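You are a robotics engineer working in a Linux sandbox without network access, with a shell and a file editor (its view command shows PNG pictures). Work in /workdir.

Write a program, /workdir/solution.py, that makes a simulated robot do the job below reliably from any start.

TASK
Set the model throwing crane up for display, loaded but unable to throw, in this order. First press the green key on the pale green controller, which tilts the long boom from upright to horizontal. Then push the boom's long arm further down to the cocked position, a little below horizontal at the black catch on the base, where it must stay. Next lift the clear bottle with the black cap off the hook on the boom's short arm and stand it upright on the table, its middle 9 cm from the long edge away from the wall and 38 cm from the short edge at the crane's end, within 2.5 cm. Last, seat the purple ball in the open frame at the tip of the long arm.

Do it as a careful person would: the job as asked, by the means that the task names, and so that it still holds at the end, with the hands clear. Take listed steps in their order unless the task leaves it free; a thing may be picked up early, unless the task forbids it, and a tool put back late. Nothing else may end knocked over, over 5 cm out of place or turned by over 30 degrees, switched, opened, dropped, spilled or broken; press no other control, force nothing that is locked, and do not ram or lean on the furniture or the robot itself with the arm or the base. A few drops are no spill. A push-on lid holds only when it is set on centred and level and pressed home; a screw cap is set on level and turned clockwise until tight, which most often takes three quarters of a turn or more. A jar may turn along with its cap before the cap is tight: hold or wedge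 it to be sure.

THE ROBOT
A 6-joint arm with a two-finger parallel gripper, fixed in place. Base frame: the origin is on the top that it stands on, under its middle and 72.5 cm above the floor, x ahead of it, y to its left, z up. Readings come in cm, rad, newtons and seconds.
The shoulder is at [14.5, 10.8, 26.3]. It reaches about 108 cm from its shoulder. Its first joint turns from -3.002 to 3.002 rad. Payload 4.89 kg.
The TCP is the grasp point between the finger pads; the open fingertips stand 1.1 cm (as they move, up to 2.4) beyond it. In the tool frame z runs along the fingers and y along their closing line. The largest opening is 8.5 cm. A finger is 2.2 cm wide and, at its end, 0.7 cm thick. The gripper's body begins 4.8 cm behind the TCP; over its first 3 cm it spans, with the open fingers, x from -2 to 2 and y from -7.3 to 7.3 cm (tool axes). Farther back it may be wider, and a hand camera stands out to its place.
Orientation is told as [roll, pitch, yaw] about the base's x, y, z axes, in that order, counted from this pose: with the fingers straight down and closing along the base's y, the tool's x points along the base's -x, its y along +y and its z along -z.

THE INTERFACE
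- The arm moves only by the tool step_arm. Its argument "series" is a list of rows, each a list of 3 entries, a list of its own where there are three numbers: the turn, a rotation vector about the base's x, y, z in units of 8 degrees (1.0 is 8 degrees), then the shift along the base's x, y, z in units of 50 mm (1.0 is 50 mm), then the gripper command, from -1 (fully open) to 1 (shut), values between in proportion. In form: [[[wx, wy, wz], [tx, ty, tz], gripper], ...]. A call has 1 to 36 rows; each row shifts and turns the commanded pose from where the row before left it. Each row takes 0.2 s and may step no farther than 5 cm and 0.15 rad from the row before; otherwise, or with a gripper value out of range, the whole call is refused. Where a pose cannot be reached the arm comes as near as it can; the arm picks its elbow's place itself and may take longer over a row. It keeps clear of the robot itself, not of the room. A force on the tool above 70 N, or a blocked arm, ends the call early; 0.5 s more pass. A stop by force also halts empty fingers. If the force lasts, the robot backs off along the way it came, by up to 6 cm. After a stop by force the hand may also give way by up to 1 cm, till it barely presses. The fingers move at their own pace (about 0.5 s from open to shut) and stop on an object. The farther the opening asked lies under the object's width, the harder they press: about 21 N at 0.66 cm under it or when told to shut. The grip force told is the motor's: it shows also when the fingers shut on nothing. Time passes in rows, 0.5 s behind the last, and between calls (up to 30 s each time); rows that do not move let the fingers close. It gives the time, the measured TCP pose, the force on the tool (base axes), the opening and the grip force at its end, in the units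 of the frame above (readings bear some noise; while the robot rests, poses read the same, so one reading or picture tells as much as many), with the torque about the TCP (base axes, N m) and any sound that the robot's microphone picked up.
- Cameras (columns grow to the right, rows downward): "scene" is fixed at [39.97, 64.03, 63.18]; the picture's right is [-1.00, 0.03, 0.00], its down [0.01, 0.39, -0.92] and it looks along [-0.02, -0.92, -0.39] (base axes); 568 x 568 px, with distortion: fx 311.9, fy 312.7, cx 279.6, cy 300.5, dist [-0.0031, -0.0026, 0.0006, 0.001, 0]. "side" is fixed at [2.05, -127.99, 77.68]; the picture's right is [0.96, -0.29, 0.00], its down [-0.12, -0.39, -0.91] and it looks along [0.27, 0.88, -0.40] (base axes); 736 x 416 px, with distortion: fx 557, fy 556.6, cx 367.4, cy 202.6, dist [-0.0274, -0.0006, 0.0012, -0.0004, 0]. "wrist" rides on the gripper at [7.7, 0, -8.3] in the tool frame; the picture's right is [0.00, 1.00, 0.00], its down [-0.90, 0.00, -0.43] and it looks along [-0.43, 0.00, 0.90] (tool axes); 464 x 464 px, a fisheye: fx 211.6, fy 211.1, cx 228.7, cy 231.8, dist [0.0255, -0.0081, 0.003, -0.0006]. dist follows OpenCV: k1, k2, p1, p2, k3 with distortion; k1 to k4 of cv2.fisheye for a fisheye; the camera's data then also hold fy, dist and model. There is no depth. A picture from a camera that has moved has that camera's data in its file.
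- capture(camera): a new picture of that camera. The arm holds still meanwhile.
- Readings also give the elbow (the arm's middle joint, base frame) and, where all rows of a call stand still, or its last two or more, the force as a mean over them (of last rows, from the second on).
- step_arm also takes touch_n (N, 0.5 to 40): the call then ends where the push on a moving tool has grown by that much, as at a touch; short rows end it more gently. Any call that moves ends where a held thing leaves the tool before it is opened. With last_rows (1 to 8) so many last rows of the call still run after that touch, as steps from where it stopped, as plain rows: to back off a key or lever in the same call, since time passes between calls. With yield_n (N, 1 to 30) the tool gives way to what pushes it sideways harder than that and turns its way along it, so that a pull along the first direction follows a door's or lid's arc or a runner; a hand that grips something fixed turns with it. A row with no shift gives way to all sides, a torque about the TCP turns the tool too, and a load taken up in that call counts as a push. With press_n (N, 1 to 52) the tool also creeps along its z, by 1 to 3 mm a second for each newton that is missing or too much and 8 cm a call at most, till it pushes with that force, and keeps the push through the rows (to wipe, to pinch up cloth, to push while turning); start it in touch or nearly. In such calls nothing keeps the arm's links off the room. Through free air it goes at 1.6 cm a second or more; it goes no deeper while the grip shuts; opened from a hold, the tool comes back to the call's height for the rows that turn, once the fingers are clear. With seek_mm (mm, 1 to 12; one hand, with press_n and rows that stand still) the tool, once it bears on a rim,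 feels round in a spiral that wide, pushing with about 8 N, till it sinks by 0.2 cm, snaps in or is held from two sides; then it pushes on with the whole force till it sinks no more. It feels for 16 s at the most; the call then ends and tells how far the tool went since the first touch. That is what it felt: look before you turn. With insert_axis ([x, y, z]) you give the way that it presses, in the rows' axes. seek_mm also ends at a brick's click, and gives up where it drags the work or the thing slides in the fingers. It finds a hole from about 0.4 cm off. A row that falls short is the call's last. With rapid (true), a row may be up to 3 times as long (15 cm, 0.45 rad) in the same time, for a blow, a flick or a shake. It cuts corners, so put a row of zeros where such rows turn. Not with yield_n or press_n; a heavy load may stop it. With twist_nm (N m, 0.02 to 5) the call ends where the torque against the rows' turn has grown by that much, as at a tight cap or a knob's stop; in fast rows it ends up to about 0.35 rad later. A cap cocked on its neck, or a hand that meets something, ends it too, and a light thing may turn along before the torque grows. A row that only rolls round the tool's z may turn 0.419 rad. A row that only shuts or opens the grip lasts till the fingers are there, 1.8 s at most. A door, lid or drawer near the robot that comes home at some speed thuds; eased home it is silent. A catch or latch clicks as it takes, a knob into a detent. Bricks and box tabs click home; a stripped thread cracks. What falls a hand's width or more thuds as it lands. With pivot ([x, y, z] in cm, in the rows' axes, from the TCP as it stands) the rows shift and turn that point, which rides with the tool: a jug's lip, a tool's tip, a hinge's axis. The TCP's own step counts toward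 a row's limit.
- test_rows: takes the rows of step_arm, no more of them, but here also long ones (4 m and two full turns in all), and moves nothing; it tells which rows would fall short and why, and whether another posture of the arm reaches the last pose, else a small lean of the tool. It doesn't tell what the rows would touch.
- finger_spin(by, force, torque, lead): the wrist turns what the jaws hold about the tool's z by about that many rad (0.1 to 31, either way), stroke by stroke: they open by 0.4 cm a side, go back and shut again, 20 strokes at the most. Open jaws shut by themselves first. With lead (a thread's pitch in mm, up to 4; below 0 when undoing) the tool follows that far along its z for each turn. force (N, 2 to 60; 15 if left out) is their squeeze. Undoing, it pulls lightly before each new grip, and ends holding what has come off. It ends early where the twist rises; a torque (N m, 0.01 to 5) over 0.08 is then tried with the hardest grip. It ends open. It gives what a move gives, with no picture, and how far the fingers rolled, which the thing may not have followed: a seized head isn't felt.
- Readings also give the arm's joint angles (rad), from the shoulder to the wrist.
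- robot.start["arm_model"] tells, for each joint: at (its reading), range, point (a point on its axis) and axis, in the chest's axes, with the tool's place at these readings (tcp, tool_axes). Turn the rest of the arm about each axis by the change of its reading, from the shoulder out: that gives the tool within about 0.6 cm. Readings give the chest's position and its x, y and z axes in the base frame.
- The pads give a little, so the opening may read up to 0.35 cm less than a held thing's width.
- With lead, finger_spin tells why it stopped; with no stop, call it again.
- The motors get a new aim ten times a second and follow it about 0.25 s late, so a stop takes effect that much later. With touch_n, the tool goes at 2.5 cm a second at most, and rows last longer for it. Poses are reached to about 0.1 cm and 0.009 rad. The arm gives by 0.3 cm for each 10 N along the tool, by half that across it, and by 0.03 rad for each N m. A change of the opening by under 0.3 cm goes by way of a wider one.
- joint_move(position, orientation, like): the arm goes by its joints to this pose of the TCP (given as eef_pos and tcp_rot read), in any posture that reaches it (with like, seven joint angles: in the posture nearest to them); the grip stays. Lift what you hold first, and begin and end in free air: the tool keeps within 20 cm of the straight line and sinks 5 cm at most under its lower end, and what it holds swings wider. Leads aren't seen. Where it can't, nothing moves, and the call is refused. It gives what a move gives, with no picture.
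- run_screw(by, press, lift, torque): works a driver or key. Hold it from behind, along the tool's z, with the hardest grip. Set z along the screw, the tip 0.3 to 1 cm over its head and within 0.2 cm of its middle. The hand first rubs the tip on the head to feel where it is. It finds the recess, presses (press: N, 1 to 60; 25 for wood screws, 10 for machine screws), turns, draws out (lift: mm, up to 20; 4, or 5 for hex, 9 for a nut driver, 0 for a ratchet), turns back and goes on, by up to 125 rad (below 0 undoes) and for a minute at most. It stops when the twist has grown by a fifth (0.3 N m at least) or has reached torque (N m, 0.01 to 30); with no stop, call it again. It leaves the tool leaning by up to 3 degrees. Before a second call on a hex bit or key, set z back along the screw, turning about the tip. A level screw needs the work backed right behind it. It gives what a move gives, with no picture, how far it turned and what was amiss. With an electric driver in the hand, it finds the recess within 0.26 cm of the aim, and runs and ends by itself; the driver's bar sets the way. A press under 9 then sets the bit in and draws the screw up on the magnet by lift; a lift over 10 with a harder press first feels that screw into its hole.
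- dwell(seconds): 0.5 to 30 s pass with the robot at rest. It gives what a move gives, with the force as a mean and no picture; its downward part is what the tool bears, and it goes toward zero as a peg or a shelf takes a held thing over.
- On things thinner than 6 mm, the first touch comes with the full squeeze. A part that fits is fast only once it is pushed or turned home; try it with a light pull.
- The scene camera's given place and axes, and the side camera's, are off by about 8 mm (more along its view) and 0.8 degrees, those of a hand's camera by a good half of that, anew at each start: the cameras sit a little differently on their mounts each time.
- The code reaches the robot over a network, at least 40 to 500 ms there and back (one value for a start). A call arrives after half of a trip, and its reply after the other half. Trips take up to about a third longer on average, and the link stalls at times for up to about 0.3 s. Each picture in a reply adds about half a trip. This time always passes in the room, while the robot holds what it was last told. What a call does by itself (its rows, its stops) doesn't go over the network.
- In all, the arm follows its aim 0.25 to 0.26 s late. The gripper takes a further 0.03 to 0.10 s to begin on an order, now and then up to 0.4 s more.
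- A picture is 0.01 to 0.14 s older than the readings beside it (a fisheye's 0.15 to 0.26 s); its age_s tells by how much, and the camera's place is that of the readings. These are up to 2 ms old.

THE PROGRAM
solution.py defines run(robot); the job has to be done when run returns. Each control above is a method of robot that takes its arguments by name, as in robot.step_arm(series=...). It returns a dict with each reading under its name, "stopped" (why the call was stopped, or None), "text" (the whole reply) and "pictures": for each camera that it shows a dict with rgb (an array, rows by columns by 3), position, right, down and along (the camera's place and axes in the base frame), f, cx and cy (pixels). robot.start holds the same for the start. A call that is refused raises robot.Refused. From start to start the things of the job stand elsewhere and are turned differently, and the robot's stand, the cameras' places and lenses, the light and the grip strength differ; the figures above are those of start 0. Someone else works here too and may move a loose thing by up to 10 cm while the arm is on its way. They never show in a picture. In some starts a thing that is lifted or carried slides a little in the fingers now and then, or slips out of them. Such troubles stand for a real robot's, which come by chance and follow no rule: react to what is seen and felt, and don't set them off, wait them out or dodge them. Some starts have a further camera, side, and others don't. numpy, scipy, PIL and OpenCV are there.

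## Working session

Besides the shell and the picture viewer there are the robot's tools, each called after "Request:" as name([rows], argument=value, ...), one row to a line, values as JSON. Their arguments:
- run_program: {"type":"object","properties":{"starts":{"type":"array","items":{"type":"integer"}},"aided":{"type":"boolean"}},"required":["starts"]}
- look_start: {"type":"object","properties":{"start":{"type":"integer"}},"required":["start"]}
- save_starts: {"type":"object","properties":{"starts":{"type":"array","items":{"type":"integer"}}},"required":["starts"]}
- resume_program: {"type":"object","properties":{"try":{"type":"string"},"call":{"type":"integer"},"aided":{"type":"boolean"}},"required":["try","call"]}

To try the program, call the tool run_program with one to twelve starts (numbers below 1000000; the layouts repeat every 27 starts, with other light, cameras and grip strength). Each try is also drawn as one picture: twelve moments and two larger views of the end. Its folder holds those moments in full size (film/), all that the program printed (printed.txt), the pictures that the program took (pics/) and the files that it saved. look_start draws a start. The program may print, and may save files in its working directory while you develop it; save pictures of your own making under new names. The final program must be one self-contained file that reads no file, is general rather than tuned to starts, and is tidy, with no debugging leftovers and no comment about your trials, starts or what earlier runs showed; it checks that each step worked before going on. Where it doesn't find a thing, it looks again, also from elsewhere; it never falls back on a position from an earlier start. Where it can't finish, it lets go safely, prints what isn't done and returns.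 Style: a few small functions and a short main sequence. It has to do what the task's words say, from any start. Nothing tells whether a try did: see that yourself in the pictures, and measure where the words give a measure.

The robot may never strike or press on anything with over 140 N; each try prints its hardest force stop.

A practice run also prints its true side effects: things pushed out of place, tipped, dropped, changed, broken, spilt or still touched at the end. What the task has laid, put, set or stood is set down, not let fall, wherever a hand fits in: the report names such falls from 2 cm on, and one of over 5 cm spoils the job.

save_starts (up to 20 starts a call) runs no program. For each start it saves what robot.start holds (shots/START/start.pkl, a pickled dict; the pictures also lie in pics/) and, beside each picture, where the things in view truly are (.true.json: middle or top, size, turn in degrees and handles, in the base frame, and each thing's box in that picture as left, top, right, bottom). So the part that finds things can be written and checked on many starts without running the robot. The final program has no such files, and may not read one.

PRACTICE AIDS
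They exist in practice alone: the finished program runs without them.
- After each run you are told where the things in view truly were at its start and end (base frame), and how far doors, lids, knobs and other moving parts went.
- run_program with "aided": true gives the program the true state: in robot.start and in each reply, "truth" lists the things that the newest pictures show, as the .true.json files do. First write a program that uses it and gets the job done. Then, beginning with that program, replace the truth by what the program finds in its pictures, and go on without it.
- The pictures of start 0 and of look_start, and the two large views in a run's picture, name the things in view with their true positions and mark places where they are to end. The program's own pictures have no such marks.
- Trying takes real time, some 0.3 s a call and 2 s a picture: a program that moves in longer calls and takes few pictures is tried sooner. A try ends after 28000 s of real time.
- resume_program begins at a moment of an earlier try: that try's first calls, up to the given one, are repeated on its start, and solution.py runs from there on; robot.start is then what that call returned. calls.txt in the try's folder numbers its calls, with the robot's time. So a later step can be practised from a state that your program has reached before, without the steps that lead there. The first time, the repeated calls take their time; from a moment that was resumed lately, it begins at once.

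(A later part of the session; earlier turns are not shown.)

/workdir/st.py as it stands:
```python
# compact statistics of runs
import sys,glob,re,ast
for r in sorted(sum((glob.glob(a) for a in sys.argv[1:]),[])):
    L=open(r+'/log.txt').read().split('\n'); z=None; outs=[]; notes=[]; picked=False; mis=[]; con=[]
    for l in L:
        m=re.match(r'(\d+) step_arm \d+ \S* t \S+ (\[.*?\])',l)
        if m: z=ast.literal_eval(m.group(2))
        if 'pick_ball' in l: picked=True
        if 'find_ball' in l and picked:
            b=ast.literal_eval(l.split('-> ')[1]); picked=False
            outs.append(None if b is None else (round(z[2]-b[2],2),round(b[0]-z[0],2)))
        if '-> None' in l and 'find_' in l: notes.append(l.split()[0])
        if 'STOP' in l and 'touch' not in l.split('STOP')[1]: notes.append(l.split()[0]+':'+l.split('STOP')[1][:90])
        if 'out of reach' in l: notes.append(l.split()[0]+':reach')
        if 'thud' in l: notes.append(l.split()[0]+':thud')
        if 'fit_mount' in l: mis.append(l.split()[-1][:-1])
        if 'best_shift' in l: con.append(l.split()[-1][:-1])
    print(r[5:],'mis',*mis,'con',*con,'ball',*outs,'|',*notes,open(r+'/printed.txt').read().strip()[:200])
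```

Request:
run_program(starts=[100,101,102,104,105,107,108,113,115,119,123,130])

```text
start 100: the program ran to its end; ended at 204 s after 81 calls; force stops 0; side effects: none; picture: runs/020_start100/film.png
truly, at the start (base frame, cm): level key middle [31.7, -12.3, 4.5], slid to -0.0 (shut 0.0, open 0.2); long boom middle [51.3, -29.0, 25.2], turned to -0.0 degrees (shut 0.0, open 54.0); drinking bottle middle [75.2, -29.0, -8.6], turned 90.0 degrees; grey table middle [16.3, 53.8, -36.2], turned 90.0 degrees; plastic ball middle [46.9, 12.9, 2.6], turned -67.0 degrees; boom ball frame top [22.8, -29.0, 50.4], turned -180.0 degrees
truly, at the end (base frame, cm): long boom middle [49.1, -29.0, 14.8], turned to 59.0 degrees (shut 0.0, open 54.0); drinking bottle middle [46.0, 1.2, 12.9], turned 91.0 degrees; grey table middle [16.3, 53.8, -36.2], turned 90.0 degrees; plastic ball middle [11.9, -29.1, 5.2], turned -124.0 degrees; boom ball frame top [12.8, -29.1, 3.4], turned -180.0 degrees; bottle cap middle [46.8, 1.2, 19.5], turned 91.0 degrees; angle sensor cable middle [46.3, -19.3, 8.6]; up key middle [32.4, -14.8, 4.5], slid to -0.0 (shut 0.0, open 0.2); crane controller middle [30.2, -11.2, 2.2], turned 106.0 degrees; winch motor cable middle [41.3, -20.1, 2.0]
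truly, parts that move: level key slides from 0 (shut) to 2 (open) mm: -0 at the start, -0 to 1.7 on the way, -0 at the end; long boom turns from 0 (shut) to 54 (open) degrees: -0 at the start, -0 to 59 on the way, 59 at the end; up key slides from 0 (shut) to 2 (open) mm: -0 at the start, -0 to -0 on the way, -0 at the end; winch motor pinion turns from 0 (shut) to 360 (open) degrees: 0 at the start, 0 to 1059.3 on the way, 1059.3 at the end; boom catch turns from 0 (shut) to 20 (open) degrees: -0 at the start, -0 to -0 on the way, -0 at the end; winch crank turns from 0 (shut) to 360 (open) degrees: 0 at the start, 0 to 706.2 on the way, 706.2 at the end; throw key slides from 0 (shut) to 2 (open) mm: -0 at the start, -0 to -0 on the way, -0 at the end; arm key slides from 0 (shut) to 2 (open) mm: -0 at the start, -0 to -0 on the way, -0 at the end

start 101: the program ran to its end; ended at 260 s after 97 calls; force stops 0; side effects: none; picture: runs/020_start101/film.png
truly, at the start (base frame, cm): level key middle [31.7, -12.3, 4.5], slid to -0.0 (shut 0.0, open 0.2); long boom middle [51.3, -28.9, 25.2], turned to -0.0 degrees (shut 0.0, open 54.0); drinking bottle middle [75.2, -28.9, -8.6], turned 90.0 degrees; grey table middle [16.2, 53.8, -36.2], turned 90.0 degrees; plastic ball middle [44.6, -7.7, 2.6], turned -106.0 degrees; boom ball frame top [22.8, -29.0, 50.4], turned -180.0 degrees; winch string middle [32.5, -29.0, 22.1]; angle sensor cable middle [46.3, -19.3, 8.6]; winch motor pinion middle [38.6, -25.1, 5.0], turned to 0.0 degrees (shut 0.0, open 360.0); winch crank middle [34.7, -29.1, 4.8], turned to 0.0 degrees (shut 0.0, open 360.0); model crane middle [44.7, -26.6, 5.4], turned 90.0 degrees; boom catch middle [27.1, -26.5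, 6.2], turned to -0.0 degrees (shut 0.0, open 20.0)
truly, at the end (base frame, cm): long boom middle [49.2, -28.9, 14.8], turned to 59.0 degrees (shut 0.0, open 54.0); drinking bottle middle [46.8, 0.7, 12.9], turned 90.0 degrees; grey table middle [16.2, 53.8, -36.2], turned 90.0 degrees; plastic ball middle [11.9, -29.0, 5.2], turned 30.0 degrees; boom ball frame top [12.8, -29.0, 3.4], turned -180.0 degrees; bottle cap middle [47.6, 0.7, 19.5], turned 90.0 degrees; angle sensor cable middle [46.3, -19.3, 8.6]; crane controller middle [30.2, -11.2, 2.2], turned 106.0 degrees; winch motor cable middle [41.3, -20.0, 2.0]
truly, parts that move: level key slides from 0 (shut) to 2 (open) mm: -0 at the start, -0 to 1.6 on the way, -0 at the end; long boom turns from 0 (shut) to 54 (open) degrees: -0 at the start, -0 to 59 on the way, 59 at the end; winch motor pinion turns from 0 (shut) to 360 (open) degrees: 0 at the start, 0 to 1059.4 on the way, 1059.4 at the end; winch crank turns from 0 (shut) to 360 (open) degrees: 0 at the start, 0 to 706.3 on the way, 706.3 at the end; boom catch turns from 0 (shut) to 20 (open) degrees: -0 at the start, -0 to -0 on the way, -0 at the end; throw key slides from 0 (shut) to 2 (open) mm: -0 at the start, -0 to -0 on the way, -0 at the end; arm key slides from 0 (shut) to 2 (open) mm: -0 at the start, -0 to -0 on the way, -0 at the end; up key slides from 0 (shut) to 2 (open) mm: -0 at the start, -0 to -0 on the way, -0 at the end

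start 102: the program ran to its end; ended at 228 s after 95 calls; force stops 0; side effects: none; picture: runs/020_start102/film.png
truly, at the start (base frame, cm): long boom middle [56.3, -28.9, 25.2], turned to -0.0 degrees (shut 0.0, open 54.0); drinking bottle middle [80.2, -28.9, -8.6], turned 90.0 degrees; grey table middle [21.3, 53.8, -36.2], turned 90.0 degrees; plastic ball middle [50.4, -8.4, 2.6], turned 90.0 degrees; boom ball frame top [27.8, -29.0, 50.4], turned -180.0 degrees; winch string middle [37.5, -28.9, 22.1]; angle sensor cable middle [51.4, -19.3, 8.6]; winch motor pinion middle [43.6, -25.1, 5.0], turned to 0.0 degrees (shut 0.0, open 360.0)
truly, at the end (base frame, cm): long boom middle [54.2, -28.9, 14.8], turned to 59.0 degrees (shut 0.0, open 54.0); drinking bottle middle [52.1, 1.0, 12.9], turned 90.0 degrees; grey table middle [21.3, 53.8, -36.2], turned 90.0 degrees; plastic ball middle [16.9, -29.0, 5.2], turned -121.0 degrees; boom ball frame top [17.8, -29.0, 3.4], turned -180.0 degrees; bottle cap middle [52.9, 1.0, 19.5], turned 90.0 degrees; angle sensor cable middle [51.4, -19.3, 8.6]; crane controller middle [35.2, -11.1, 2.2], turned 106.0 degrees; winch motor cable middle [46.3, -20.0, 2.0]
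truly, parts that move: long boom turns from 0 (shut) to 54 (open) degrees: -0 at the start, -0 to 59 on the way, 59 at the end; winch motor pinion turns from 0 (shut) to 360 (open) degrees: 0 at the start, 0 to 1059.5 on the way, 1059.5 at the end; boom catch turns from 0 (shut) to 20 (open) degrees: -0 at the start, -0 to -0 on the way, -0 at the end; winch crank turns from 0 (shut) to 360 (open) degrees: 0 at the start, 0 to 706.3 on the way, 706.3 at the end; level key slides from 0 (shut) to 2 (open) mm: -0 at the start, -0 to 1.6 on the way, -0 at the end; throw key slides from 0 (shut) to 2 (open) mm: -0 at the start, -0 to -0 on the way, -0 at the end; arm key slides from 0 (shut) to 2 (open) mm: -0 at the start, -0 to -0 on the way, -0 at the end; up key slides from 0 (shut) to 2 (open) mm: -0 at the start, -0 to -0 on the way, -0 at the end

start 104: the program ran to its end; ended at 182 s after 79 calls; force stops 0; side effects: none; picture: runs/020_start104/film.png
truly, at the start (base frame, cm): level key middle [31.7, -12.3, 4.5], slid to -0.0 (shut 0.0, open 0.2); long boom middle [51.3, -28.9, 25.2], turned to -0.0 degrees (shut 0.0, open 54.0); drinking bottle middle [75.2, -28.9, -8.6], turned 90.0 degrees; grey table middle [16.2, 53.8, -36.2], turned 90.0 degrees; plastic ball middle [43.6, -8.6, 2.6], turned -5.0 degrees; boom ball frame top [22.8, -29.0, 50.4], turned -180.0 degrees
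truly, at the end (base frame, cm): long boom middle [49.2, -28.9, 14.8], turned to 59.0 degrees (shut 0.0, open 54.0); drinking bottle middle [46.3, 0.6, 12.9], turned 90.0 degrees; grey table middle [16.2, 53.8, -36.2], turned 90.0 degrees; plastic ball middle [11.9, -29.0, 5.2], turned 129.0 degrees; boom ball frame top [12.8, -29.0, 3.4], turned -180.0 degrees; bottle cap middle [47.1, 0.6, 19.5], turned 90.0 degrees; angle sensor cable middle [46.3, -19.3, 8.6]; crane controller middle [30.2, -11.2, 2.2], turned 106.0 degrees; winch motor cable middle [41.3, -20.0, 2.0]
truly, parts that move: level key slides from 0 (shut) to 2 (open) mm: -0 at the start, -0 to 1.7 on the way, -0 at the end; long boom turns from 0 (shut) to 54 (open) degrees: -0 at the start, -0 to 59 on the way, 59 at the end; winch motor pinion turns from 0 (shut) to 360 (open) degrees: 0 at the start, 0 to 1059.4 on the way, 1059.4 at the end; boom catch turns from 0 (shut) to 20 (open) degrees: -0 at the start, -0 to -0 on the way, -0 at the end; winch crank turns from 0 (shut) to 360 (open) degrees: 0 at the start, 0 to 706.3 on the way, 706.3 at the end; throw key slides from 0 (shut) to 2 (open) mm: -0 at the start, -0 to -0 on the way, -0 at the end; arm key slides from 0 (shut) to 2 (open) mm: -0 at the start, -0 to -0 on the way, -0 at the end; up key slides from 0 (shut) to 2 (open) mm: -0 at the start, -0 to -0 on the way, -0 at the end

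start 105: the program ran to its end; ended at 179 s after 78 calls; force stops 0; side effects: none; picture: runs/020_start105/film.png
truly, at the start (base frame, cm): level key middle [31.7, -12.3, 4.5], slid to -0.0 (shut 0.0, open 0.2); long boom middle [51.3, -28.9, 25.2], turned to -0.0 degrees (shut 0.0, open 54.0); drinking bottle middle [75.2, -28.9, -8.6], turned 90.0 degrees; grey table middle [16.2, 53.8, -36.2], turned 90.0 degrees; plastic ball middle [51.3, -7.9, 2.6], turned 84.0 degrees; boom ball frame top [22.8, -29.0, 50.4], turned -180.0 degrees; winch string middle [32.5, -29.0, 22.1]
truly, at the end (base frame, cm): level key middle [31.7, -12.3, 4.5], slid to -0.0 (shut 0.0, open 0.2); long boom middle [49.2, -28.9, 14.8], turned to 59.0 degrees (shut 0.0, open 54.0); drinking bottle middle [46.4, 0.8, 12.9], turned 90.0 degrees; grey table middle [16.2, 53.8, -36.2], turned 90.0 degrees; plastic ball middle [11.9, -29.0, 5.2], turned -69.0 degrees; boom ball frame top [12.8, -29.0, 3.4], turned -180.0 degrees; bottle cap middle [47.2, 0.8, 19.5], turned 90.0 degrees; throw key middle [30.3, -7.2, 4.5], slid to -0.0 (shut 0.0, open 0.2); arm key middle [31.0, -9.7, 4.5], slid to -0.0 (shut 0.0, open 0.2); angle sensor cable middle [46.3, -19.3, 8.6]; up key middle [32.4, -14.8, 4.5], slid to -0.0 (shut 0.0, open 0.2); crane controller middle [30.2, -11.2, 2.2], turned 106.0 degrees; controller power key middle [29.4, -15.6, 4.5], slid to -0.0 (shut 0.0, open 0.2); winch motor cable middle [41.3, -20.0, 2.0]
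truly, parts that move: level key slides from 0 (shut) to 2 (open) mm: -0 at the start, -0 to 1.7 on the way, -0 at the end; long boom turns from 0 (shut) to 54 (open) degrees: -0 at the start, -0 to 59 on the way, 59 at the end; throw key slides from 0 (shut) to 2 (open) mm: -0 at the start, -0 to -0 on the way, -0 at the end; arm key slides from 0 (shut) to 2 (open) mm: -0 at the start, -0 to -0 on the way, -0 at the end; up key slides from 0 (shut) to 2 (open) mm: -0 at the start, -0 to -0 on the way, -0 at the end; controller power key slides from 0 (shut) to 2 (open) mm: -0 at the start, -0 to -0 on the way, -0 at the end; winch motor pinion turns from 0 (shut) to 360 (open) degrees: 0 at the start, 0 to 1059.5 on the way, 1059.5 at the end; boom catch turns from 0 (shut) to 20 (open) degrees: -0 at the start, -0 to -0 on the way, -0 at the end

start 107: the program ran to its end; ended at 189 s after 78 calls; force stops 0; side effects: none; picture: runs/020_start107/film.png
truly, at the start (base frame, cm): level key middle [31.7, -12.3, 4.5], slid to -0.0 (shut 0.0, open 0.2); long boom middle [51.3, -28.9, 25.2], turned to -0.0 degrees (shut 0.0, open 54.0); drinking bottle middle [75.2, -28.9, -8.6], turned 90.0 degrees; grey table middle [16.2, 53.8, -36.2], turned 90.0 degrees; plastic ball middle [52.4, -10.0, 2.6], turned -168.0 degrees; boom ball frame top [22.8, -29.0, 50.4], turned -180.0 degrees; angle sensor cable middle [46.3, -19.3, 8.6]; winch string middle [32.5, -29.0, 22.1]
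truly, at the end (base frame, cm): level key middle [31.7, -12.3, 4.5], slid to -0.0 (shut 0.0, open 0.2); long boom middle [49.2, -28.9, 14.8], turned to 59.0 degrees (shut 0.0, open 54.0); drinking bottle middle [46.1, 0.9, 12.9], turned 90.0 degrees; grey table middle [16.2, 53.8, -36.2], turned 90.0 degrees; plastic ball middle [11.9, -29.0, 5.2], turned -167.0 degrees; boom ball frame top [12.8, -29.0, 3.4], turned -180.0 degrees; bottle cap middle [46.9, 0.9, 19.5], turned 90.0 degrees; throw key middle [30.3, -7.2, 4.5], slid to -0.0 (shut 0.0, open 0.2); arm key middle [31.0, -9.7, 4.5], slid to -0.0 (shut 0.0, open 0.2); angle sensor cable middle [46.3, -19.3, 8.6]; up key middle [32.4, -14.8, 4.5], slid to -0.0 (shut 0.0, open 0.2); crane controller middle [30.2, -11.2, 2.2], turned 106.0 degrees; controller power key middle [29.4, -15.6, 4.5], slid to -0.0 (shut 0.0, open 0.2); winch motor cable middle [41.3, -20.0, 2.0]
truly, parts that move: level key slides from 0 (shut) to 2 (open) mm: -0 at the start, -0 to 1.7 on the way, -0 at the end; long boom turns from 0 (shut) to 54 (open) degrees: -0 at the start, -0 to 59 on the way, 59 at the end; throw key slides from 0 (shut) to 2 (open) mm: -0 at the start, -0 to -0 on the way, -0 at the end; arm key slides from 0 (shut) to 2 (open) mm: -0 at the start, -0 to -0 on the way, -0 at the end; up key slides from 0 (shut) to 2 (open) mm: -0 at the start, -0 to -0 on the way, -0 at the end; controller power key slides from 0 (shut) to 2 (open) mm: -0 at the start, -0 to -0 on the way, -0 at the end; winch motor pinion turns from 0 (shut) to 360 (open) degrees: 0 at the start, 0 to 1059.5 on the way, 1059.5 at the end; boom catch turns from 0 (shut) to 20 (open) degrees: -0 at the start, -0 to -0 on the way, -0 at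 the end

start 108: the program ran to its end; ended at 197 s after 78 calls; force stops 0; side effects: none; picture: runs/020_start108/film.png
truly, at the start (base frame, cm): long boom middle [51.5, -28.9, 25.2], turned to -0.0 degrees (shut 0.0, open 54.0); drinking bottle middle [75.3, -29.0, -8.6], turned 90.0 degrees; grey table middle [16.4, 53.8, -36.2], turned 90.0 degrees; plastic ball middle [53.4, -12.9, 2.6], turned 174.0 degrees; boom ball frame top [22.9, -29.0, 50.4], turned -180.0 degrees; winch string middle [32.6, -29.0, 22.1]; angle sensor cable middle [46.5, -19.3, 8.6]; controller power key middle [29.5, -15.7, 4.5], slid to -0.0 (shut 0.0, open 0.2)
truly, at the end (base frame, cm): long boom middle [49.3, -28.9, 14.8], turned to 59.0 degrees (shut 0.0, open 54.0); drinking bottle middle [46.7, 1.1, 12.9], turned 91.0 degrees; grey table middle [16.4, 53.8, -36.2], turned 90.0 degrees; plastic ball middle [12.1, -29.0, 5.2], turned 144.0 degrees; boom ball frame top [12.9, -29.0, 3.4], turned -180.0 degrees; bottle cap middle [47.4, 1.1, 19.5], turned 91.0 degrees; angle sensor cable middle [46.5, -19.3, 8.6]; crane controller middle [30.3, -11.2, 2.2], turned 106.0 degrees; winch motor cable middle [41.4, -20.0, 2.0]
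truly, parts that move: long boom turns from 0 (shut) to 54 (open) degrees: -0 at the start, -0 to 59 on the way, 59 at the end; controller power key slides from 0 (shut) to 2 (open) mm: -0 at the start, -0 to -0 on the way, -0 at the end; winch motor pinion turns from 0 (shut) to 360 (open) degrees: 0 at the start, 0 to 1059.4 on the way, 1059.4 at the end; boom catch turns from 0 (shut) to 20 (open) degrees: -0 at the start, -0 to -0 on the way, -0 at the end; winch crank turns from 0 (shut) to 360 (open) degrees: 0 at the start, 0 to 706.3 on the way, 706.3 at the end; level key slides from 0 (shut) to 2 (open) mm: -0 at the start, -0 to 1.6 on the way, -0 at the end; throw key slides from 0 (shut) to 2 (open) mm: -0 at the start, -0 to -0 on the way, -0 at the end; arm key slides from 0 (shut) to 2 (open) mm: -0 at the start, -0 to -0 on the way, -0 at the end

start 113: the program ran to its end; ended at 198 s after 78 calls; force stops 0; side effects: none; picture: runs/020_start113/film.png
truly, at the start (base frame, cm): long boom middle [51.3, -28.9, 25.2], turned to -0.0 degrees (shut 0.0, open 54.0); drinking bottle middle [75.2, -28.9, -8.6], turned 90.0 degrees; grey table middle [16.2, 53.8, -36.2], turned 90.0 degrees; plastic ball middle [49.2, -8.1, 2.6], turned -31.0 degrees; boom ball frame top [22.8, -29.0, 50.4], turned -180.0 degrees; winch string middle [32.5, -29.0, 22.1]
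truly, at the end (base frame, cm): long boom middle [49.2, -28.9, 14.8], turned to 59.0 degrees (shut 0.0, open 54.0); drinking bottle middle [46.3, 0.8, 12.9], turned 90.0 degrees; grey table middle [16.2, 53.8, -36.2], turned 90.0 degrees; plastic ball middle [11.9, -29.0, 5.2], turned -180.0 degrees; boom ball frame top [12.8, -29.0, 3.4], turned -180.0 degrees; bottle cap middle [47.0, 0.8, 19.5], turned 90.0 degrees; angle sensor cable middle [46.3, -19.3, 8.6]; crane controller middle [30.2, -11.2, 2.2], turned 106.0 degrees; winch motor cable middle [41.3, -20.0, 2.0]
truly, parts that move: long boom turns from 0 (shut) to 54 (open) degrees: -0 at the start, -0 to 59 on the way, 59 at the end; winch motor pinion turns from 0 (shut) to 360 (open) degrees: 0 at the start, 0 to 1059.7 on the way, 1059.7 at the end; boom catch turns from 0 (shut) to 20 (open) degrees: -0 at the start, -0 to -0 on the way, -0 at the end; winch crank turns from 0 (shut) to 360 (open) degrees: 0 at the start, 0 to 706.5 on the way, 706.5 at the end; level key slides from 0 (shut) to 2 (open) mm: -0 at the start, -0 to 1.6 on the way, -0 at the end; throw key slides from 0 (shut) to 2 (open) mm: -0 at the start, -0 to -0 on the way, -0 at the end; arm key slides from 0 (shut) to 2 (open) mm: -0 at the start, -0 to -0 on the way, -0 at the end; up key slides from 0 (shut) to 2 (open) mm: -0 at the start, -0 to -0 on the way, -0 at the end

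start 115: the program ran to its end; ended at 250 s after 95 calls; force stops 0; side effects: none; picture: runs/020_start115/film.png
truly, at the start (base frame, cm): level key middle [31.9, -12.3, 4.5], slid to -0.0 (shut 0.0, open 0.2); long boom middle [51.5, -29.0, 25.2], turned to -0.0 degrees (shut 0.0, open 54.0); drinking bottle middle [75.3, -29.0, -8.6], turned 90.0 degrees; grey table middle [16.4, 53.8, -36.2], turned 90.0 degrees; plastic ball middle [46.7, -10.7, 2.6], turned -156.0 degrees; boom ball frame top [22.9, -29.0, 50.4], turned -180.0 degrees; winch string middle [32.6, -29.0, 22.1]
truly, at the end (base frame, cm): level key middle [31.9, -12.3, 4.5], slid to -0.0 (shut 0.0, open 0.2); long boom middle [49.3, -29.0, 14.8], turned to 59.0 degrees (shut 0.0, open 54.0); drinking bottle middle [47.0, 0.9, 12.9], turned 91.0 degrees; grey table middle [16.4, 53.8, -36.2], turned 90.0 degrees; plastic ball middle [12.1, -29.0, 5.2], turned 160.0 degrees; boom ball frame top [12.9, -29.0, 3.4], turned -180.0 degrees; bottle cap middle [47.8, 0.9, 19.5], turned 91.0 degrees; throw key middle [30.4, -7.2, 4.5], slid to -0.0 (shut 0.0, open 0.2); angle sensor cable middle [46.5, -19.4, 8.6]; arm key middle [31.1, -9.7, 4.5], slid to -0.0 (shut 0.0, open 0.2); up key middle [32.6, -14.8, 4.5], slid to -0.0 (shut 0.0, open 0.2); crane controller middle [30.3, -11.2, 2.2], turned 106.0 degrees; controller power key middle [29.5, -15.7, 4.5], slid to -0.0 (shut 0.0, open 0.2); winch motor cable middle [41.4, -20.1, 2.0]
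truly, parts that move: level key slides from 0 (shut) to 2 (open) mm: -0 at the start, -0 to 1.6 on the way, -0 at the end; long boom turns from 0 (shut) to 54 (open) degrees: -0 at the start, -0 to 59 on the way, 59 at the end; throw key slides from 0 (shut) to 2 (open) mm: -0 at the start, -0 to -0 on the way, -0 at the end; arm key slides from 0 (shut) to 2 (open) mm: -0 at the start, -0 to -0 on the way, -0 at the end; up key slides from 0 (shut) to 2 (open) mm: -0 at the start, -0 to -0 on the way, -0 at the end; controller power key slides from 0 (shut) to 2 (open) mm: -0 at the start, -0 to -0 on the way, -0 at the end; winch motor pinion turns from 0 (shut) to 360 (open) degrees: 0 at the start, 0 to 1059.4 on the way, 1059.4 at the end; boom catch turns from 0 (shut) to 20 (open) degrees: -0 at the start, -0 to -0 on the way, -0 at the end

start 119: the program ran to its end; ended at 178 s after 78 calls; force stops 0; side effects: none; picture: runs/020_start119/film.png
truly, at the start (base frame, cm): level key middle [36.7, -12.3, 4.5], slid to -0.0 (shut 0.0, open 0.2); long boom middle [56.3, -28.9, 25.2], turned to -0.0 degrees (shut 0.0, open 54.0); drinking bottle middle [80.2, -28.9, -8.6], turned 90.0 degrees; grey table middle [21.3, 53.8, -36.2], turned 90.0 degrees; plastic ball middle [53.0, -9.5, 2.6], turned -85.0 degrees; boom ball frame top [27.8, -29.0, 50.4], turned -180.0 degrees
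truly, at the end (base frame, cm): long boom middle [54.2, -28.9, 14.8], turned to 59.0 degrees (shut 0.0, open 54.0); drinking bottle middle [52.5, 0.5, 12.9], turned 90.0 degrees; grey table middle [21.3, 53.8, -36.2], turned 90.0 degrees; plastic ball middle [17.0, -29.0, 5.2], turned 50.0 degrees; boom ball frame top [17.8, -29.0, 3.4], turned -180.0 degrees; bottle cap middle [53.3, 0.5, 19.5], turned 90.0 degrees; angle sensor cable middle [51.3, -19.3, 8.6]; crane controller middle [35.2, -11.1, 2.2], turned 106.0 degrees; winch motor cable middle [46.3, -20.0, 2.0]
truly, parts that move: level key slides from 0 (shut) to 2 (open) mm: -0 at the start, -0 to 1.7 on the way, -0 at the end; long boom turns from 0 (shut) to 54 (open) degrees: -0 at the start, -0 to 59 on the way, 59 at the end; winch motor pinion turns from 0 (shut) to 360 (open) degrees: 0 at the start, 0 to 1059.4 on the way, 1059.4 at the end; boom catch turns from 0 (shut) to 20 (open) degrees: -0 at the start, -0 to -0 on the way, -0 at the end; winch crank turns from 0 (shut) to 360 (open) degrees: 0 at the start, 0 to 706.2 on the way, 706.2 at the end; throw key slides from 0 (shut) to 2 (open) mm: -0 at the start, -0 to -0 on the way, -0 at the end; arm key slides from 0 (shut) to 2 (open) mm: -0 at the start, -0 to -0 on the way, -0 at the end; up key slides from 0 (shut) to 2 (open) mm: -0 at the start, -0 to -0 on the way, -0 at the end

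start 123: the program ran to its end; ended at 205 s after 79 calls; force stops 0; side effects: none; picture: runs/020_start123/film.png
truly, at the start (base frame, cm): long boom middle [56.3, -28.9, 25.2], turned to -0.0 degrees (shut 0.0, open 54.0); drinking bottle middle [80.2, -28.9, -8.6], turned 90.0 degrees; grey table middle [21.3, 53.8, -36.2], turned 90.0 degrees; plastic ball middle [49.0, -9.7, 2.6], turned 94.0 degrees; boom ball frame top [27.8, -29.0, 50.4], turned -180.0 degrees; winch string middle [37.5, -28.9, 22.1]
truly, at the end (base frame, cm): long boom middle [54.2, -28.9, 14.8], turned to 59.0 degrees (shut 0.0, open 54.0); drinking bottle middle [51.7, 0.6, 12.9], turned 89.0 degrees; grey table middle [21.3, 53.8, -36.2], turned 90.0 degrees; plastic ball middle [17.0, -29.0, 5.2], turned -146.0 degrees; boom ball frame top [17.8, -29.0, 3.4], turned -180.0 degrees; bottle cap middle [52.4, 0.6, 19.5], turned 89.0 degrees; angle sensor cable middle [51.3, -19.3, 8.6]; crane controller middle [35.2, -11.1, 2.2], turned 106.0 degrees; winch motor cable middle [46.3, -20.0, 2.0]
truly, parts that move: long boom turns from 0 (shut) to 54 (open) degrees: -0 at the start, -0 to 59 on the way, 59 at the end; winch motor pinion turns from 0 (shut) to 360 (open) degrees: 0 at the start, 0 to 1059.5 on the way, 1059.5 at the end; boom catch turns from 0 (shut) to 20 (open) degrees: -0 at the start, -0 to -0 on the way, -0 at the end; winch crank turns from 0 (shut) to 360 (open) degrees: 0 at the start, 0 to 706.3 on the way, 706.3 at the end; level key slides from 0 (shut) to 2 (open) mm: -0 at the start, -0 to 1.6 on the way, -0 at the end; throw key slides from 0 (shut) to 2 (open) mm: -0 at the start, -0 to -0 on the way, -0 at the end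; arm key slides from 0 (shut) to 2 (open) mm: -0 at the start, -0 to -0 on the way, -0 at the end; up key slides from 0 (shut) to 2 (open) mm: -0 at the start, -0 to -0 on the way, -0 at the end

start 130: the program ran to its end; ended at 195 s after 78 calls; force stops 0; side effects: none; picture: runs/020_start130/film.png
truly, at the start (base frame, cm): level key middle [36.9, -12.3, 4.5], slid to -0.0 (shut 0.0, open 0.2); long boom middle [56.5, -28.9, 25.2], turned to -0.0 degrees (shut 0.0, open 54.0); drinking bottle middle [80.3, -28.9, -8.6], turned 90.0 degrees; grey table middle [21.4, 53.8, -36.2], turned 90.0 degrees; plastic ball middle [57.0, -11.5, 2.6], turned 87.0 degrees; boom ball frame top [27.9, -29.0, 50.4], turned -180.0 degrees; winch string middle [37.6, -29.0, 22.1]; boom catch middle [32.2, -26.5, 6.2], turned to -0.0 degrees (shut 0.0, open 20.0)
truly, at the end (base frame, cm): level key middle [36.9, -12.3, 4.5], slid to -0.0 (shut 0.0, open 0.2); long boom middle [54.3, -28.9, 14.8], turned to 59.0 degrees (shut 0.0, open 54.0); drinking bottle middle [51.8, 0.6, 12.9], turned 90.0 degrees; grey table middle [21.4, 53.8, -36.2], turned 90.0 degrees; plastic ball middle [17.1, -29.1, 5.2], turned 87.0 degrees; boom ball frame top [17.9, -29.1, 3.4], turned -180.0 degrees; bottle cap middle [52.6, 0.6, 19.5], turned 90.0 degrees; angle sensor cable middle [51.5, -19.3, 8.6]; arm key middle [36.1, -9.7, 4.5], slid to -0.0 (shut 0.0, open 0.2); up key middle [37.6, -14.8, 4.5], slid to -0.0 (shut 0.0, open 0.2); crane controller middle [35.3, -11.2, 2.2], turned 106.0 degrees; winch motor cable middle [46.4, -20.0, 2.0]
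truly, parts that move: level key slides from 0 (shut) to 2 (open) mm: -0 at the start, -0 to 1.6 on the way, -0 at the end; long boom turns from 0 (shut) to 54 (open) degrees: -0 at the start, -0 to 59 on the way, 59 at the end; boom catch turns from 0 (shut) to 20 (open) degrees: -0 at the start, -0 to -0 on the way, -0 at the end; arm key slides from 0 (shut) to 2 (open) mm: -0 at the start, -0 to -0 on the way, -0 at the end; up key slides from 0 (shut) to 2 (open) mm: -0 at the start, -0 to -0 on the way, -0 at the end; winch motor pinion turns from 0 (shut) to 360 (open) degrees: 0 at the start, 0 to 1059.5 on the way, 1059.5 at the end; winch crank turns from 0 (shut) to 360 (open) degrees: 0 at the start, 0 to 706.3 on the way, 706.3 at the end; throw key slides from 0 (shut) to 2 (open) mm: -0 at the start, -0 to -0 on the way, -0 at the end
```

```bash
cd /workdir && python st.py 'runs/020*'; for r in 101 102 115 100; do echo "== $r"; sed -n '/find_goal/,$p' runs/020_start$r/log.txt | cut -c1-170 | grep -v '^[0-9]* capture' | tail -n +8 | head -n 0; done; sed -n '/find_goal/,$p' runs/020_start101/log.txt | cut -c1-170
```

```text
020_start100 mis 0.17 con 0.73 0.64 0.78 0.68 ball (1.14, -0.18) | find_ball 
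020_start101 mis 0.14 con 0.90 0.90 0.92 0.93 ball (0.29, 0.04) (0.97, 0.19) | 
020_start102 mis 0.14 con 0.88 0.79 0.91 0.85 ball (-0.07, 0.35) (0.42, 0.03) | 
020_start104 mis 0.11 con 0.73 0.67 0.83 0.69 ball (1.61, 0.02) | 
020_start105 mis 0.13 con 0.81 0.72 0.93 0.69 ball (0.81, -0.09) | 
020_start107 mis 0.17 con 0.76 0.73 0.95 0.73 ball (0.62, 0.11) | 
020_start108 mis 0.17 con 0.79 0.66 0.91 0.66 ball (1.38, -0.03) | 
020_start113 mis 0.13 con 0.83 0.77 0.91 0.80 ball (1.58, 0.02) | 
020_start115 mis 0.13 con 0.79 0.74 0.83 0.74 ball (0.21, -0.16) (1.49, -0.15) | 
020_start119 mis 0.18 con 0.78 0.80 0.85 0.79 ball (1.46, 0.07) | 
020_start123 mis 0.16 con 0.71 0.67 0.89 0.68 ball (0.74, 0.12) | 
020_start130 mis 0.13 con 0.74 0.71 0.84 0.71 ball (0.98, -0.06) | 
== 101
== 102
== 115
== 100
  find_goal -> [47.45, 0.84, 19.55]
39 step_arm 15  t 97.8 [53.52, -8.91, 37.97] [0, 0, 0] F [-0.6, 0.7, 0.1] w 8.53  
40 capture
  find_ball -> [44.75, -7.71, 2.6]
41 step_arm 15  t 102.2 [83.43, -18.87, 29.2] [0, 0, -90] F [0.0, -0.2, 0.9] w 8.53  
42 capture
  best_shift -> ([-0.02, 0.14, 0.0], 0.90)
  find_cap -> [82.39, -28.71, 15.1]
43 step_arm 18  t 107.3 [84.08, -28.7, 29.47] [0, -4, 0] F [-0.7, -0.1, -0.1] w 8.53  
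44 step_arm 2  t 108.5 [84.42, -28.68, 27.28] [0, -4, 0] F [-0.3, -0.6, -0.1] w 8.53  
45 step_arm 30 4 t 115.4 [83.76, -28.67, 15.86] [0, 8, 0] F [-0.4, -0.2, -0.3] w 8.53  
46 step_arm 3  t 117.0 [83.77, -28.67, 15.9] [0, 8, 0] F [0.5, -0.3, 0.9] w 7.25  
47 step_arm 34 9 t 124.7 [89.6, -28.72, 22.26] [0, -9, 0] F [-0.5, 0.1, -2.6] w 7.25  
  unhook_bottle -> None
48 step_arm 25  t 130.7 [47.43, 0.91, 27.64] [0, -9, 0] F [-0.2, 0.5, -2.9] w 7.25  
49 step_arm 5  t 132.6 [47.45, 0.91, 27.66] [0, -9, 0] F [0.4, -0.4, -1.9] w 7.25  
50 step_arm 12 6 t 135.8 [48.19, 0.85, 22.69] [0, -9, 0] F [-0.1, -0.6, -2.8] w 7.25  
51 step_arm 26 3 t 139.1 [48.52, 0.81, 20.92] [0, -9, 0] F [0.5, 0.2, -3.3] w 7.25 STOP row 12: touch 
52 step_arm 3  t 140.8 [48.52, 0.81, 20.92] [0, -9, 0] F [-0.1, -0.8, 0.2] w 8.51  
53 step_arm 8  t 143.2 [46.99, 0.85, 29.84] [0, -10, 0] F [-1.1, -0.2, -0.3] w 8.51  
54 step_arm 18  t 147.7 [47.41, 11.02, 33.65] [0, 0, -90] F [0.8, -0.1, 0.3] w 8.51  
55 capture
  best_shift -> ([0.14, -0.06, 0.0], 0.90)
  find_cap -> [47.59, 0.78, 19.55]
56 step_arm 11  t 151.5 [49.59, -13.95, 35.03] [0, -15, -89] F [-0.4, -0.1, 1.0] w 8.51  
57 capture
  find_rise -> -18.00
58 step_arm 17  t 156.4 [11.91, -29.08, 15.18] [0, 0, -180] F [-0.2, 0.0, 0.7] w 8.51  
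59 capture
  best_shift -> ([-0.32, 0.14, -0.11], 0.92)
  find_frame -> [12.66, -28.96, 3.26]
60 step_arm 29  t 163.7 [53.57, -9.05, 38.11] [0, 0, 0] F [-0.1, -0.8, 0.0] w 8.51  
61 capture
  find_ball -> [44.72, -7.71, 2.6]
62 step_arm 13  t 168.0 [41.46, -10.87, 15.34] [0, -20, 45] F [-0.1, 0.7, -0.5] w 8.51  
63 capture
  find_ball -> [44.77, -7.62, 2.6]
64 step_arm 3  t 170.0 [42.85, -9.33, 9.58] [0, -20, 45] F [0.0, -0.2, 0.1] w 8.51  
65 step_arm 14 5 t 173.6 [44.53, -8.08, 3.77] [0, -20, 45] F [0.0, -0.8, -0.1] w 8.51  
66 step_arm 3  t 175.3 [44.52, -8.09, 3.82] [0, -20, 45] F [0.0, 0.2, 0.3] w 5.15  
67 step_arm 10  t 178.2 [41.64, -10.92, 15.15] [0, -20, 45] F [-0.3, 0.2, -0.1] w 5.15  
  pick_ball -> None
68 step_arm 36  t 186.3 [11.81, -29.07, 14.17] [0, 0, -180] F [-0.7, 0.7, -0.4] w 5.15  
69 step_arm 1  t 187.3 [11.81, -29.06, 14.19] [0, 0, -180] F [-0.3, -0.8, -0.3] w 5.15  
70 step_arm 4  t 189.1 [11.87, -29.09, 9.05] [0, 0, -180] F [0.2, 0.8, -0.5] w 5.15  
71 capture
  find_ball -> [11.91, -29.03, 8.76]
  lower_ball -> False
72 step_arm 36  t 199.5 [42.91, -9.39, 18.01] [0, -20, 45] F [0.5, -0.5, -0.3] w 5.12  
73 step_arm 5  t 201.3 [42.87, -9.44, 10.56] [0, -20, 44] F [0.5, 0.2, 0.2] w 5.12  
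74 step_arm 12 6 t 204.6 [43.98, -8.41, 5.73] [0, -20, 45] F [-0.8, 0.0, -0.1] w 5.12  
75 step_arm 26 3 t 209.8 [44.8, -7.62, 2.36] [0, -20, 45] F [-0.2, 0.1, 0.7] w 5.12 STOP row 22: touch 
76 step_arm 3  t 211.5 [44.8, -7.62, 2.36] [0, -20, 45] F [-0.4, 0.7, -0.6] w 8.5  
77 step_arm 7  t 213.8 [42.62, -9.73, 10.88] [0, -20, 45] F [-0.5, -0.5, -0.2] w 8.5  
78 step_arm 14  t 217.5 [53.56, -9.0, 38.01] [0, 0, 1] F [0.8, 0.2, -0.6] w 8.5  
79 capture
  find_ball -> [44.72, -7.77, 2.6]
80 step_arm 13  t 221.8 [41.33, -10.82, 15.17] [0, -20, 45] F [0.7, 0.3, -0.1] w 8.5  
81 capture
  find_ball -> [44.72, -7.72, 2.6]
82 step_arm 3  t 223.8 [42.83, -9.37, 9.54] [0, -20, 45] F [0.1, 0.1, -0.1] w 8.5  
83 step_arm 14 5 t 227.5 [44.55, -8.11, 3.97] [0, -20, 45] F [0.2, -0.4, 0.8] w 8.5  
84 step_arm 3  t 229.3 [44.56, -8.14, 4.0] [0, -20, 45] F [0.2, -0.7, 3.1] w 5.19  
85 step_arm 9  t 232.0 [41.52, -10.99, 15.08] [0, -20, 45] F [-0.5, 0.2, 0.6] w 5.15  
  pick_ball -> None
86 step_arm 36  t 240.2 [11.8, -28.87, 13.95] [0, 0, -180] F [0.3, 0.5, -0.2] w 5.15  
87 step_arm 1  t 241.3 [11.8, -28.86, 13.98] [0, 0, -180] F [-0.3, -0.4, -1.4] w 5.15  
88 step_arm 3  t 242.7 [11.77, -28.97, 9.06] [0, 0, -180] F [0.1, -0.5, -0.2] w 5.15  
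89 capture
  find_ball -> [11.96, -28.94, 8.09]
90 step_arm 6 3 t 245.4 [11.7, -29.02, 6.91] [0, 0, -180] F [-0.2, 0.0, 0.0] w 5.15  
91 step_arm 15 2.5 t 248.1 [11.62, -28.96, 6.17] [0, 0, -180] F [0.6, 0.6, 1.3] w 5.15 STOP row 9: touch 
92 capture
  find_ball -> [11.8, -28.94, 5.18]
  lower_ball -> True
93 step_arm 3  t 250.7 [11.62, -28.96, 6.16] [0, 0, -180] F [0.5, 1.0, -0.2] w 8.54  
94 step_arm 8  t 253.2 [11.65, -29.03, 15.23] [0, 0, -180] F [-0.6, 0.0, 0.0] w 8.54  
95 capture
  find_ball -> [11.93, -28.94, 5.1]
96 step_arm 21  t 259.0 [47.62, 10.71, 33.51] [0, 0, -90] F [-0.3, 0.5, 0.6] w 8.54  
97 capture
  best_shift -> ([0.02, 0.02, 0.0], 0.93)
  find_cap -> [47.61, 0.8, 19.55]
```

```bash
cd /workdir && sed -n '/find_goal/,$p' runs/020_start100/log.txt | cut -c1-150 | grep -A3 -B2 find_ball | head -50; echo ======; sed -n '/pick_ball/,$p' runs/020_start102/log.txt | cut -c1-150 | tail -22; cat runs/020_*/printed.txt
```

```text
39 step_arm 15  t 92.6 [53.41, -9.03, 37.99] [0, 0, 0] F [-0.4, 0.0, -0.2] w 8.49  
40 capture
  find_ball -> [46.88, 12.91, 2.6]
41 step_arm 15  t 96.8 [83.21, -19.01, 29.01] [0, 0, -90] F [0.0, 0.9, 0.4] w 8.49  
42 capture
  best_shift -> ([0.02, 0.14, 0.0], 0.73)
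--
60 step_arm 29  t 156.7 [53.47, -9.0, 38.09] [0, 0, 0] F [-0.8, 0.1, 0.7] w 8.54  
61 capture
  find_ball -> None
62 step_arm 9  t 159.7 [53.37, 13.12, 38.06] [0, 0, 0] F [0.6, 0.1, 0.2] w 8.54  
63 capture
  find_ball -> [46.89, 12.91, 2.6]
64 step_arm 21  t 165.2 [50.12, 18.75, 14.01] [0, -30, -120] F [-1.1, 0.4, -0.1] w 8.54  
65 capture
  find_ball -> [46.87, 12.82, 2.6]
66 step_arm 3  t 167.0 [48.62, 16.07, 8.98] [0, -30, -120] F [0.7, -0.7, 0.4] w 8.54  
67 step_arm 14 5 t 170.6 [47.39, 13.44, 3.74] [0, -30, -120] F [-0.1, 0.4, 0.3] w 8.54  
68 step_arm 3  t 172.5 [47.41, 13.46, 3.78] [0, -30, -120] F [0.7, 0.2, 1.0] w 5.19  
--
72 step_arm 4  t 188.8 [11.91, -29.03, 9.12] [0, 0, 180] F [0.2, 0.9, -0.3] w 5.19  
73 capture
  find_ball -> [11.73, -29.0, 7.98]
74 step_arm 6 3 t 191.1 [11.93, -29.09, 6.96] [0, 0, 180] F [-0.2, 0.2, -0.9] w 5.19  
75 step_arm 14 2.5 t 193.5 [11.87, -29.22, 6.33] [0, 0, 180] F [-0.7, 0.2, 0.2] w 5.19 STOP row 8: touch 
76 capture
  find_ball -> [11.59, -29.17, 5.12]
  lower_ball -> True
77 step_arm 3  t 195.5 [11.87, -29.21, 6.33] [0, 0, 180] F [0.1, 0.9, -0.3] w 8.53  
78 step_arm 8  t 197.8 [12.01, -29.27, 15.47] [0, 0, 180] F [0.4, 0.2, -0.1] w 8.53  
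79 capture
  find_ball -> [11.84, -29.07, 5.14]
80 step_arm 21  t 203.3 [46.71, 11.26, 33.46] [0, 0, -90] F [-0.1, -1.2, 0.3] w 8.53  
81 capture
  best_shift -> ([-0.02, 0.02, 0.0], 0.68)
======
81 step_arm 3  t 198.5 [48.92, -9.51, 9.81] [0, -10, 30] F [0.6, -0.7, 0.1] w 8.52  
82 step_arm 13 5 t 201.7 [49.8, -8.97, 3.89] [0, -10, 30] F [-0.4, -0.7, -0.1] w 8.52  
83 step_arm 3  t 203.3 [49.78, -8.98, 3.93] [0, -10, 30] F [0.1, 0.4, 3.4] w 5.18  
84 step_arm 10  t 205.9 [47.82, -10.11, 15.69] [0, -10, 30] F [0.2, -0.2, 0.0] w 5.18  
  pick_ball -> None
85 step_arm 34  t 213.3 [16.69, -28.81, 14.02] [0, 0, 180] F [0.9, 1.0, 0.7] w 5.18  
86 step_arm 3  t 214.5 [16.67, -28.99, 9.32] [0, 0, 179] F [-0.4, 0.1, 0.0] w 5.18  
87 capture
  find_ball -> [16.7, -28.95, 8.9]
88 step_arm 7 3 t 216.7 [16.76, -29.02, 6.33] [0, 0, 179] F [-0.5, 0.1, 0.5] w 5.18  
89 step_arm 15 2.5 t 218.7 [16.77, -29.05, 5.74] [0, 0, 179] F [1.0, -0.4, 0.9] w 5.18 STOP row 7: touch 
90 capture
  find_ball -> [16.77, -29.01, 5.33]
  lower_ball -> True
91 step_arm 3  t 220.3 [16.77, -29.05, 5.73] [0, 0, 179] F [-0.4, 0.6, 0.2] w 8.47  
92 step_arm 7  t 222.4 [16.73, -29.12, 14.87] [0, 0, 179] F [-0.5, 0.2, -0.5] w 8.47  
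93 capture
  find_ball -> [16.86, -28.95, 5.08]
94 step_arm 21  t 227.5 [52.93, 11.07, 33.51] [-1, 0, -90] F [0.4, 0.1, -0.1] w 8.47  
95 capture
  best_shift -> ([-0.02, 0.02, 0.0], 0.85)
  find_cap -> [52.87, 1.01, 19.55]
```

View /workdir/runs/020_start102/film.png

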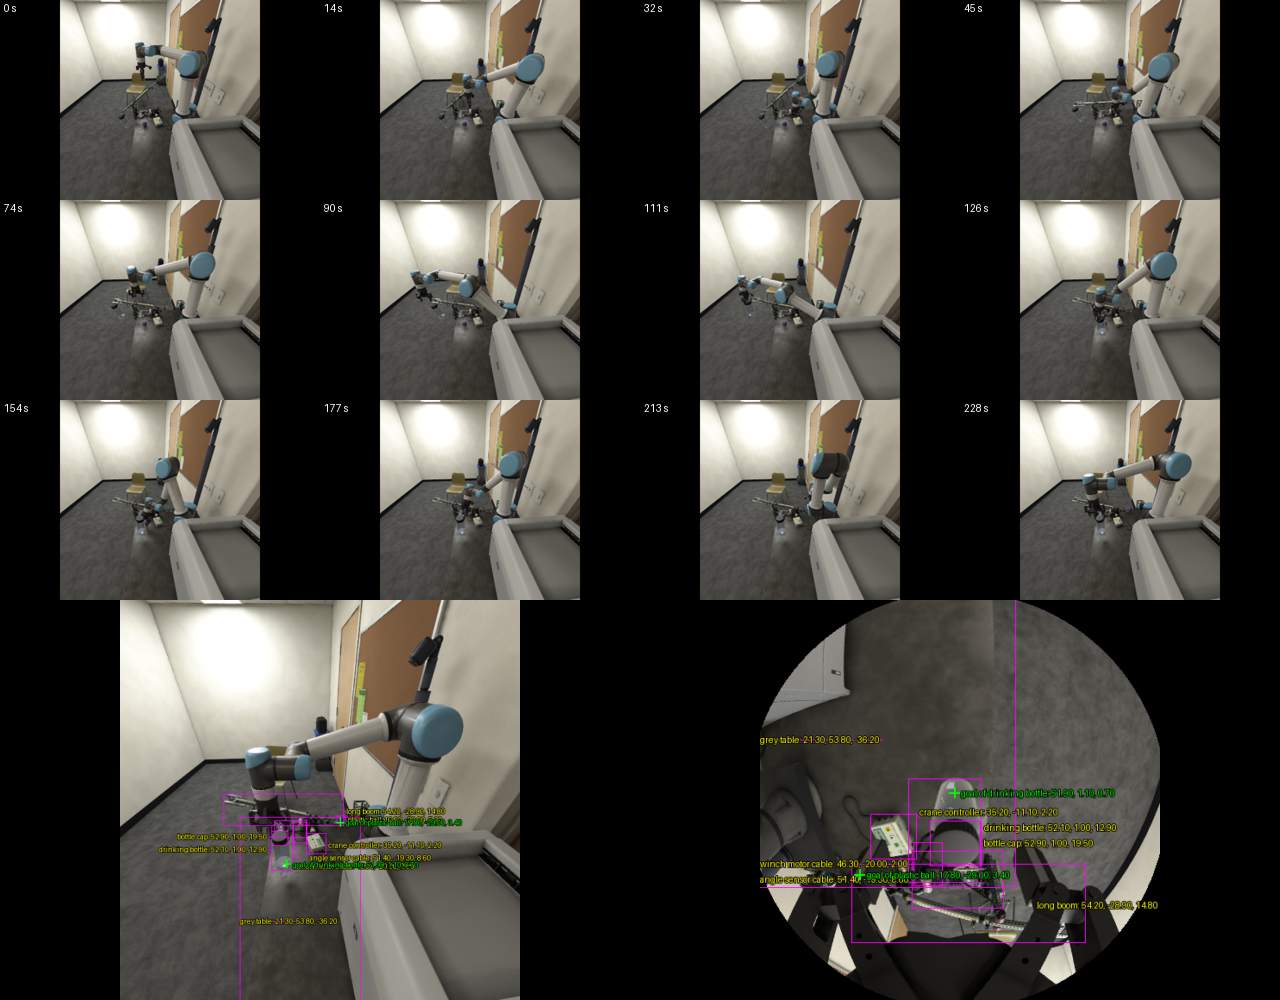

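```bash
cd /workdir && for r in runs/020* runs/017*; do echo $r $(grep -h 'find_edge\|find_goal' $r/log.txt | sed 's/  find_//'); done; ls runs/020_start119
```

```text
runs/020_start100 edge -> ([56.07, 2.79, 0.0], [1.0, -0.02, -0.0]) edge -> ([31.52, -37.21, 0.0], [0.02, -1.0, -0.0]) goal -> [47.04, 1.09, 19.55]
runs/020_start101 edge -> ([56.41, 3.2, 0.0], [1.0, 0.02, 0.0]) edge -> ([31.68, -37.35, 0.0], [0.01, -1.0, -0.0]) goal -> [47.45, 0.84, 19.55]
runs/020_start102 edge -> ([61.36, 3.3, 0.0], [1.0, 0.02, 0.0]) edge -> ([36.68, -37.26, 0.0], [0.02, -1.0, -0.0]) goal -> [52.39, 1.05, 19.55]
runs/020_start104 edge -> ([56.3, 3.22, 0.0], [1.0, 0.01, 0.0]) edge -> ([31.5, -37.33, 0.0], [0.0, -1.0, -0.0]) goal -> [47.33, 0.69, 19.55]
runs/020_start105 edge -> ([56.17, 2.86, 0.0], [1.0, -0.01, -0.0]) edge -> ([31.57, -37.33, 0.0], [0.01, -1.0, -0.0]) goal -> [47.15, 0.89, 19.55]
runs/020_start107 edge -> ([56.13, 2.82, 0.0], [1.0, -0.02, -0.0]) edge -> ([31.64, -37.45, 0.0], [0.02, -1.0, -0.0]) goal -> [47.09, 0.87, 19.55]
runs/020_start108 edge -> ([56.32, 3.27, 0.0], [1.0, 0.02, 0.0]) edge -> ([31.71, -37.05, 0.0], [0.01, -1.0, -0.0]) goal -> [47.36, 1.05, 19.55]
runs/020_start113 edge -> ([56.13, 2.97, 0.0], [1.0, -0.01, -0.0]) edge -> ([31.56, -37.17, 0.0], [0.0, -1.0, -0.0]) goal -> [47.12, 0.89, 19.55]
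runs/020_start115 edge -> ([56.55, 2.93, 0.0], [1.0, -0.01, -0.0]) edge -> ([31.63, -37.16, 0.0], [0.0, -1.0, -0.0]) goal -> [47.53, 0.9, 19.55]
runs/020_start119 edge -> ([61.61, 2.77, 0.0], [1.0, -0.02, -0.0]) edge -> ([36.59, -37.23, 0.0], [-0.01, -1.0, -0.0]) goal -> [52.56, 0.68, 19.55]
runs/020_start123 edge -> ([61.25, 3.21, 0.0], [1.0, 0.02, 0.0]) edge -> ([36.54, -37.17, 0.0], [-0.01, -1.0, -0.0]) goal -> [52.3, 0.69, 19.55]
runs/020_start130 edge -> ([61.47, 3.19, 0.0], [1.0, 0.01, 0.0]) edge -> ([36.79, -37.47, 0.0], [0.01, -1.0, -0.0]) goal -> [52.5, 0.72, 19.55]
runs/017_start12 edge -> ([61.32, 3.2, 0.0], [1.0, 0.02, 0.0]) edge -> ([36.68, -37.5, 0.0], [0.02, -1.0, -0.0]) goal -> [52.36, 0.82, 19.55]
runs/017_start13 edge -> ([56.24, 2.99, 0.0], [1.0, -0.0, -0.0]) edge -> ([31.64, -37.24, 0.0], [0.02, -1.0, -0.0]) goal -> [47.24, 1.09, 19.55]
runs/017_start14 edge -> ([56.29, 3.03, 0.0], [1.0, -0.01, -0.0]) edge -> ([31.75, -37.27, 0.0], [0.02, -1.0, -0.0]) goal -> [47.26, 1.04, 19.55]
runs/017_start15 edge -> ([61.18, 2.84, 0.0], [1.0, -0.02, -0.0]) edge -> ([36.69, -37.59, 0.0], [0.02, -1.0, -0.0]) goal -> [52.13, 0.75, 19.55]
runs/017_start16 edge -> ([56.45, 3.15, 0.0], [1.0, 0.0, 0.0]) edge -> ([31.69, -37.13, 0.0], [0.01, -1.0, -0.0]) goal -> [47.45, 1.09, 19.55]
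runs/017_start17 edge -> ([56.4, 3.02, 0.0], [1.0, 0.0, 0.0]) edge -> ([31.71, -37.75, 0.0], [0.02, -1.0, -0.0]) goal -> [47.41, 0.55, 19.55]
runs/017_start18 edge -> ([61.42, 3.03, 0.0], [1.0, 0.0, 0.0]) edge -> ([36.58, -37.39, 0.0], [0.01, -1.0, -0.0]) goal -> [52.43, 0.81, 19.55]
runs/017_start19 edge -> ([56.26, 3.02, 0.0], [1.0, -0.01, -0.0]) edge -> ([31.62, -37.27, 0.0], [0.03, -1.0, -0.0]) goal -> [47.24, 1.19, 19.55]
runs/017_start20 edge -> ([56.27, 2.84, 0.0], [1.0, -0.01, -0.0]) edge -> ([31.62, -37.31, 0.0], [0.02, -1.0, -0.0]) goal -> [47.25, 0.95, 19.55]
runs/017_start21 edge -> ([61.36, 3.07, 0.0], [1.0, -0.0, -0.0]) edge -> ([36.51, -37.34, 0.0], [-0.0, -1.0, -0.0]) goal -> [52.36, 0.64, 19.55]
runs/017_start22 edge -> ([60.98, 2.91, 0.0], [1.0, -0.01, -0.0]) edge -> ([36.58, -37.54, 0.0], [0.02, -1.0, -0.0]) goal -> [51.96, 0.83, 19.55]
runs/017_start25 edge -> ([56.65, 3.09, 0.0], [1.0, -0.0, -0.0]) edge -> ([31.73, -37.11, 0.0], [-0.0, -1.0, -0.0]) goal -> [47.65, 0.89, 19.55]
calls.txt
film
film.png
log.txt
pics
printed.txt
solution.py
v003.pkl
v005.pkl
v007.pkl
v009.pkl
v011.pkl
v013.pkl
v016.pkl
v019.pkl
v025.pkl
v027.pkl
v034.pkl
v036.pkl
v038.pkl
v040.pkl
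v042.pkl
v055.pkl
v057.pkl
v059.pkl
v061.pkl
v063.pkl
v070.pkl
v073.pkl
v076.pkl
v078.pkl
```

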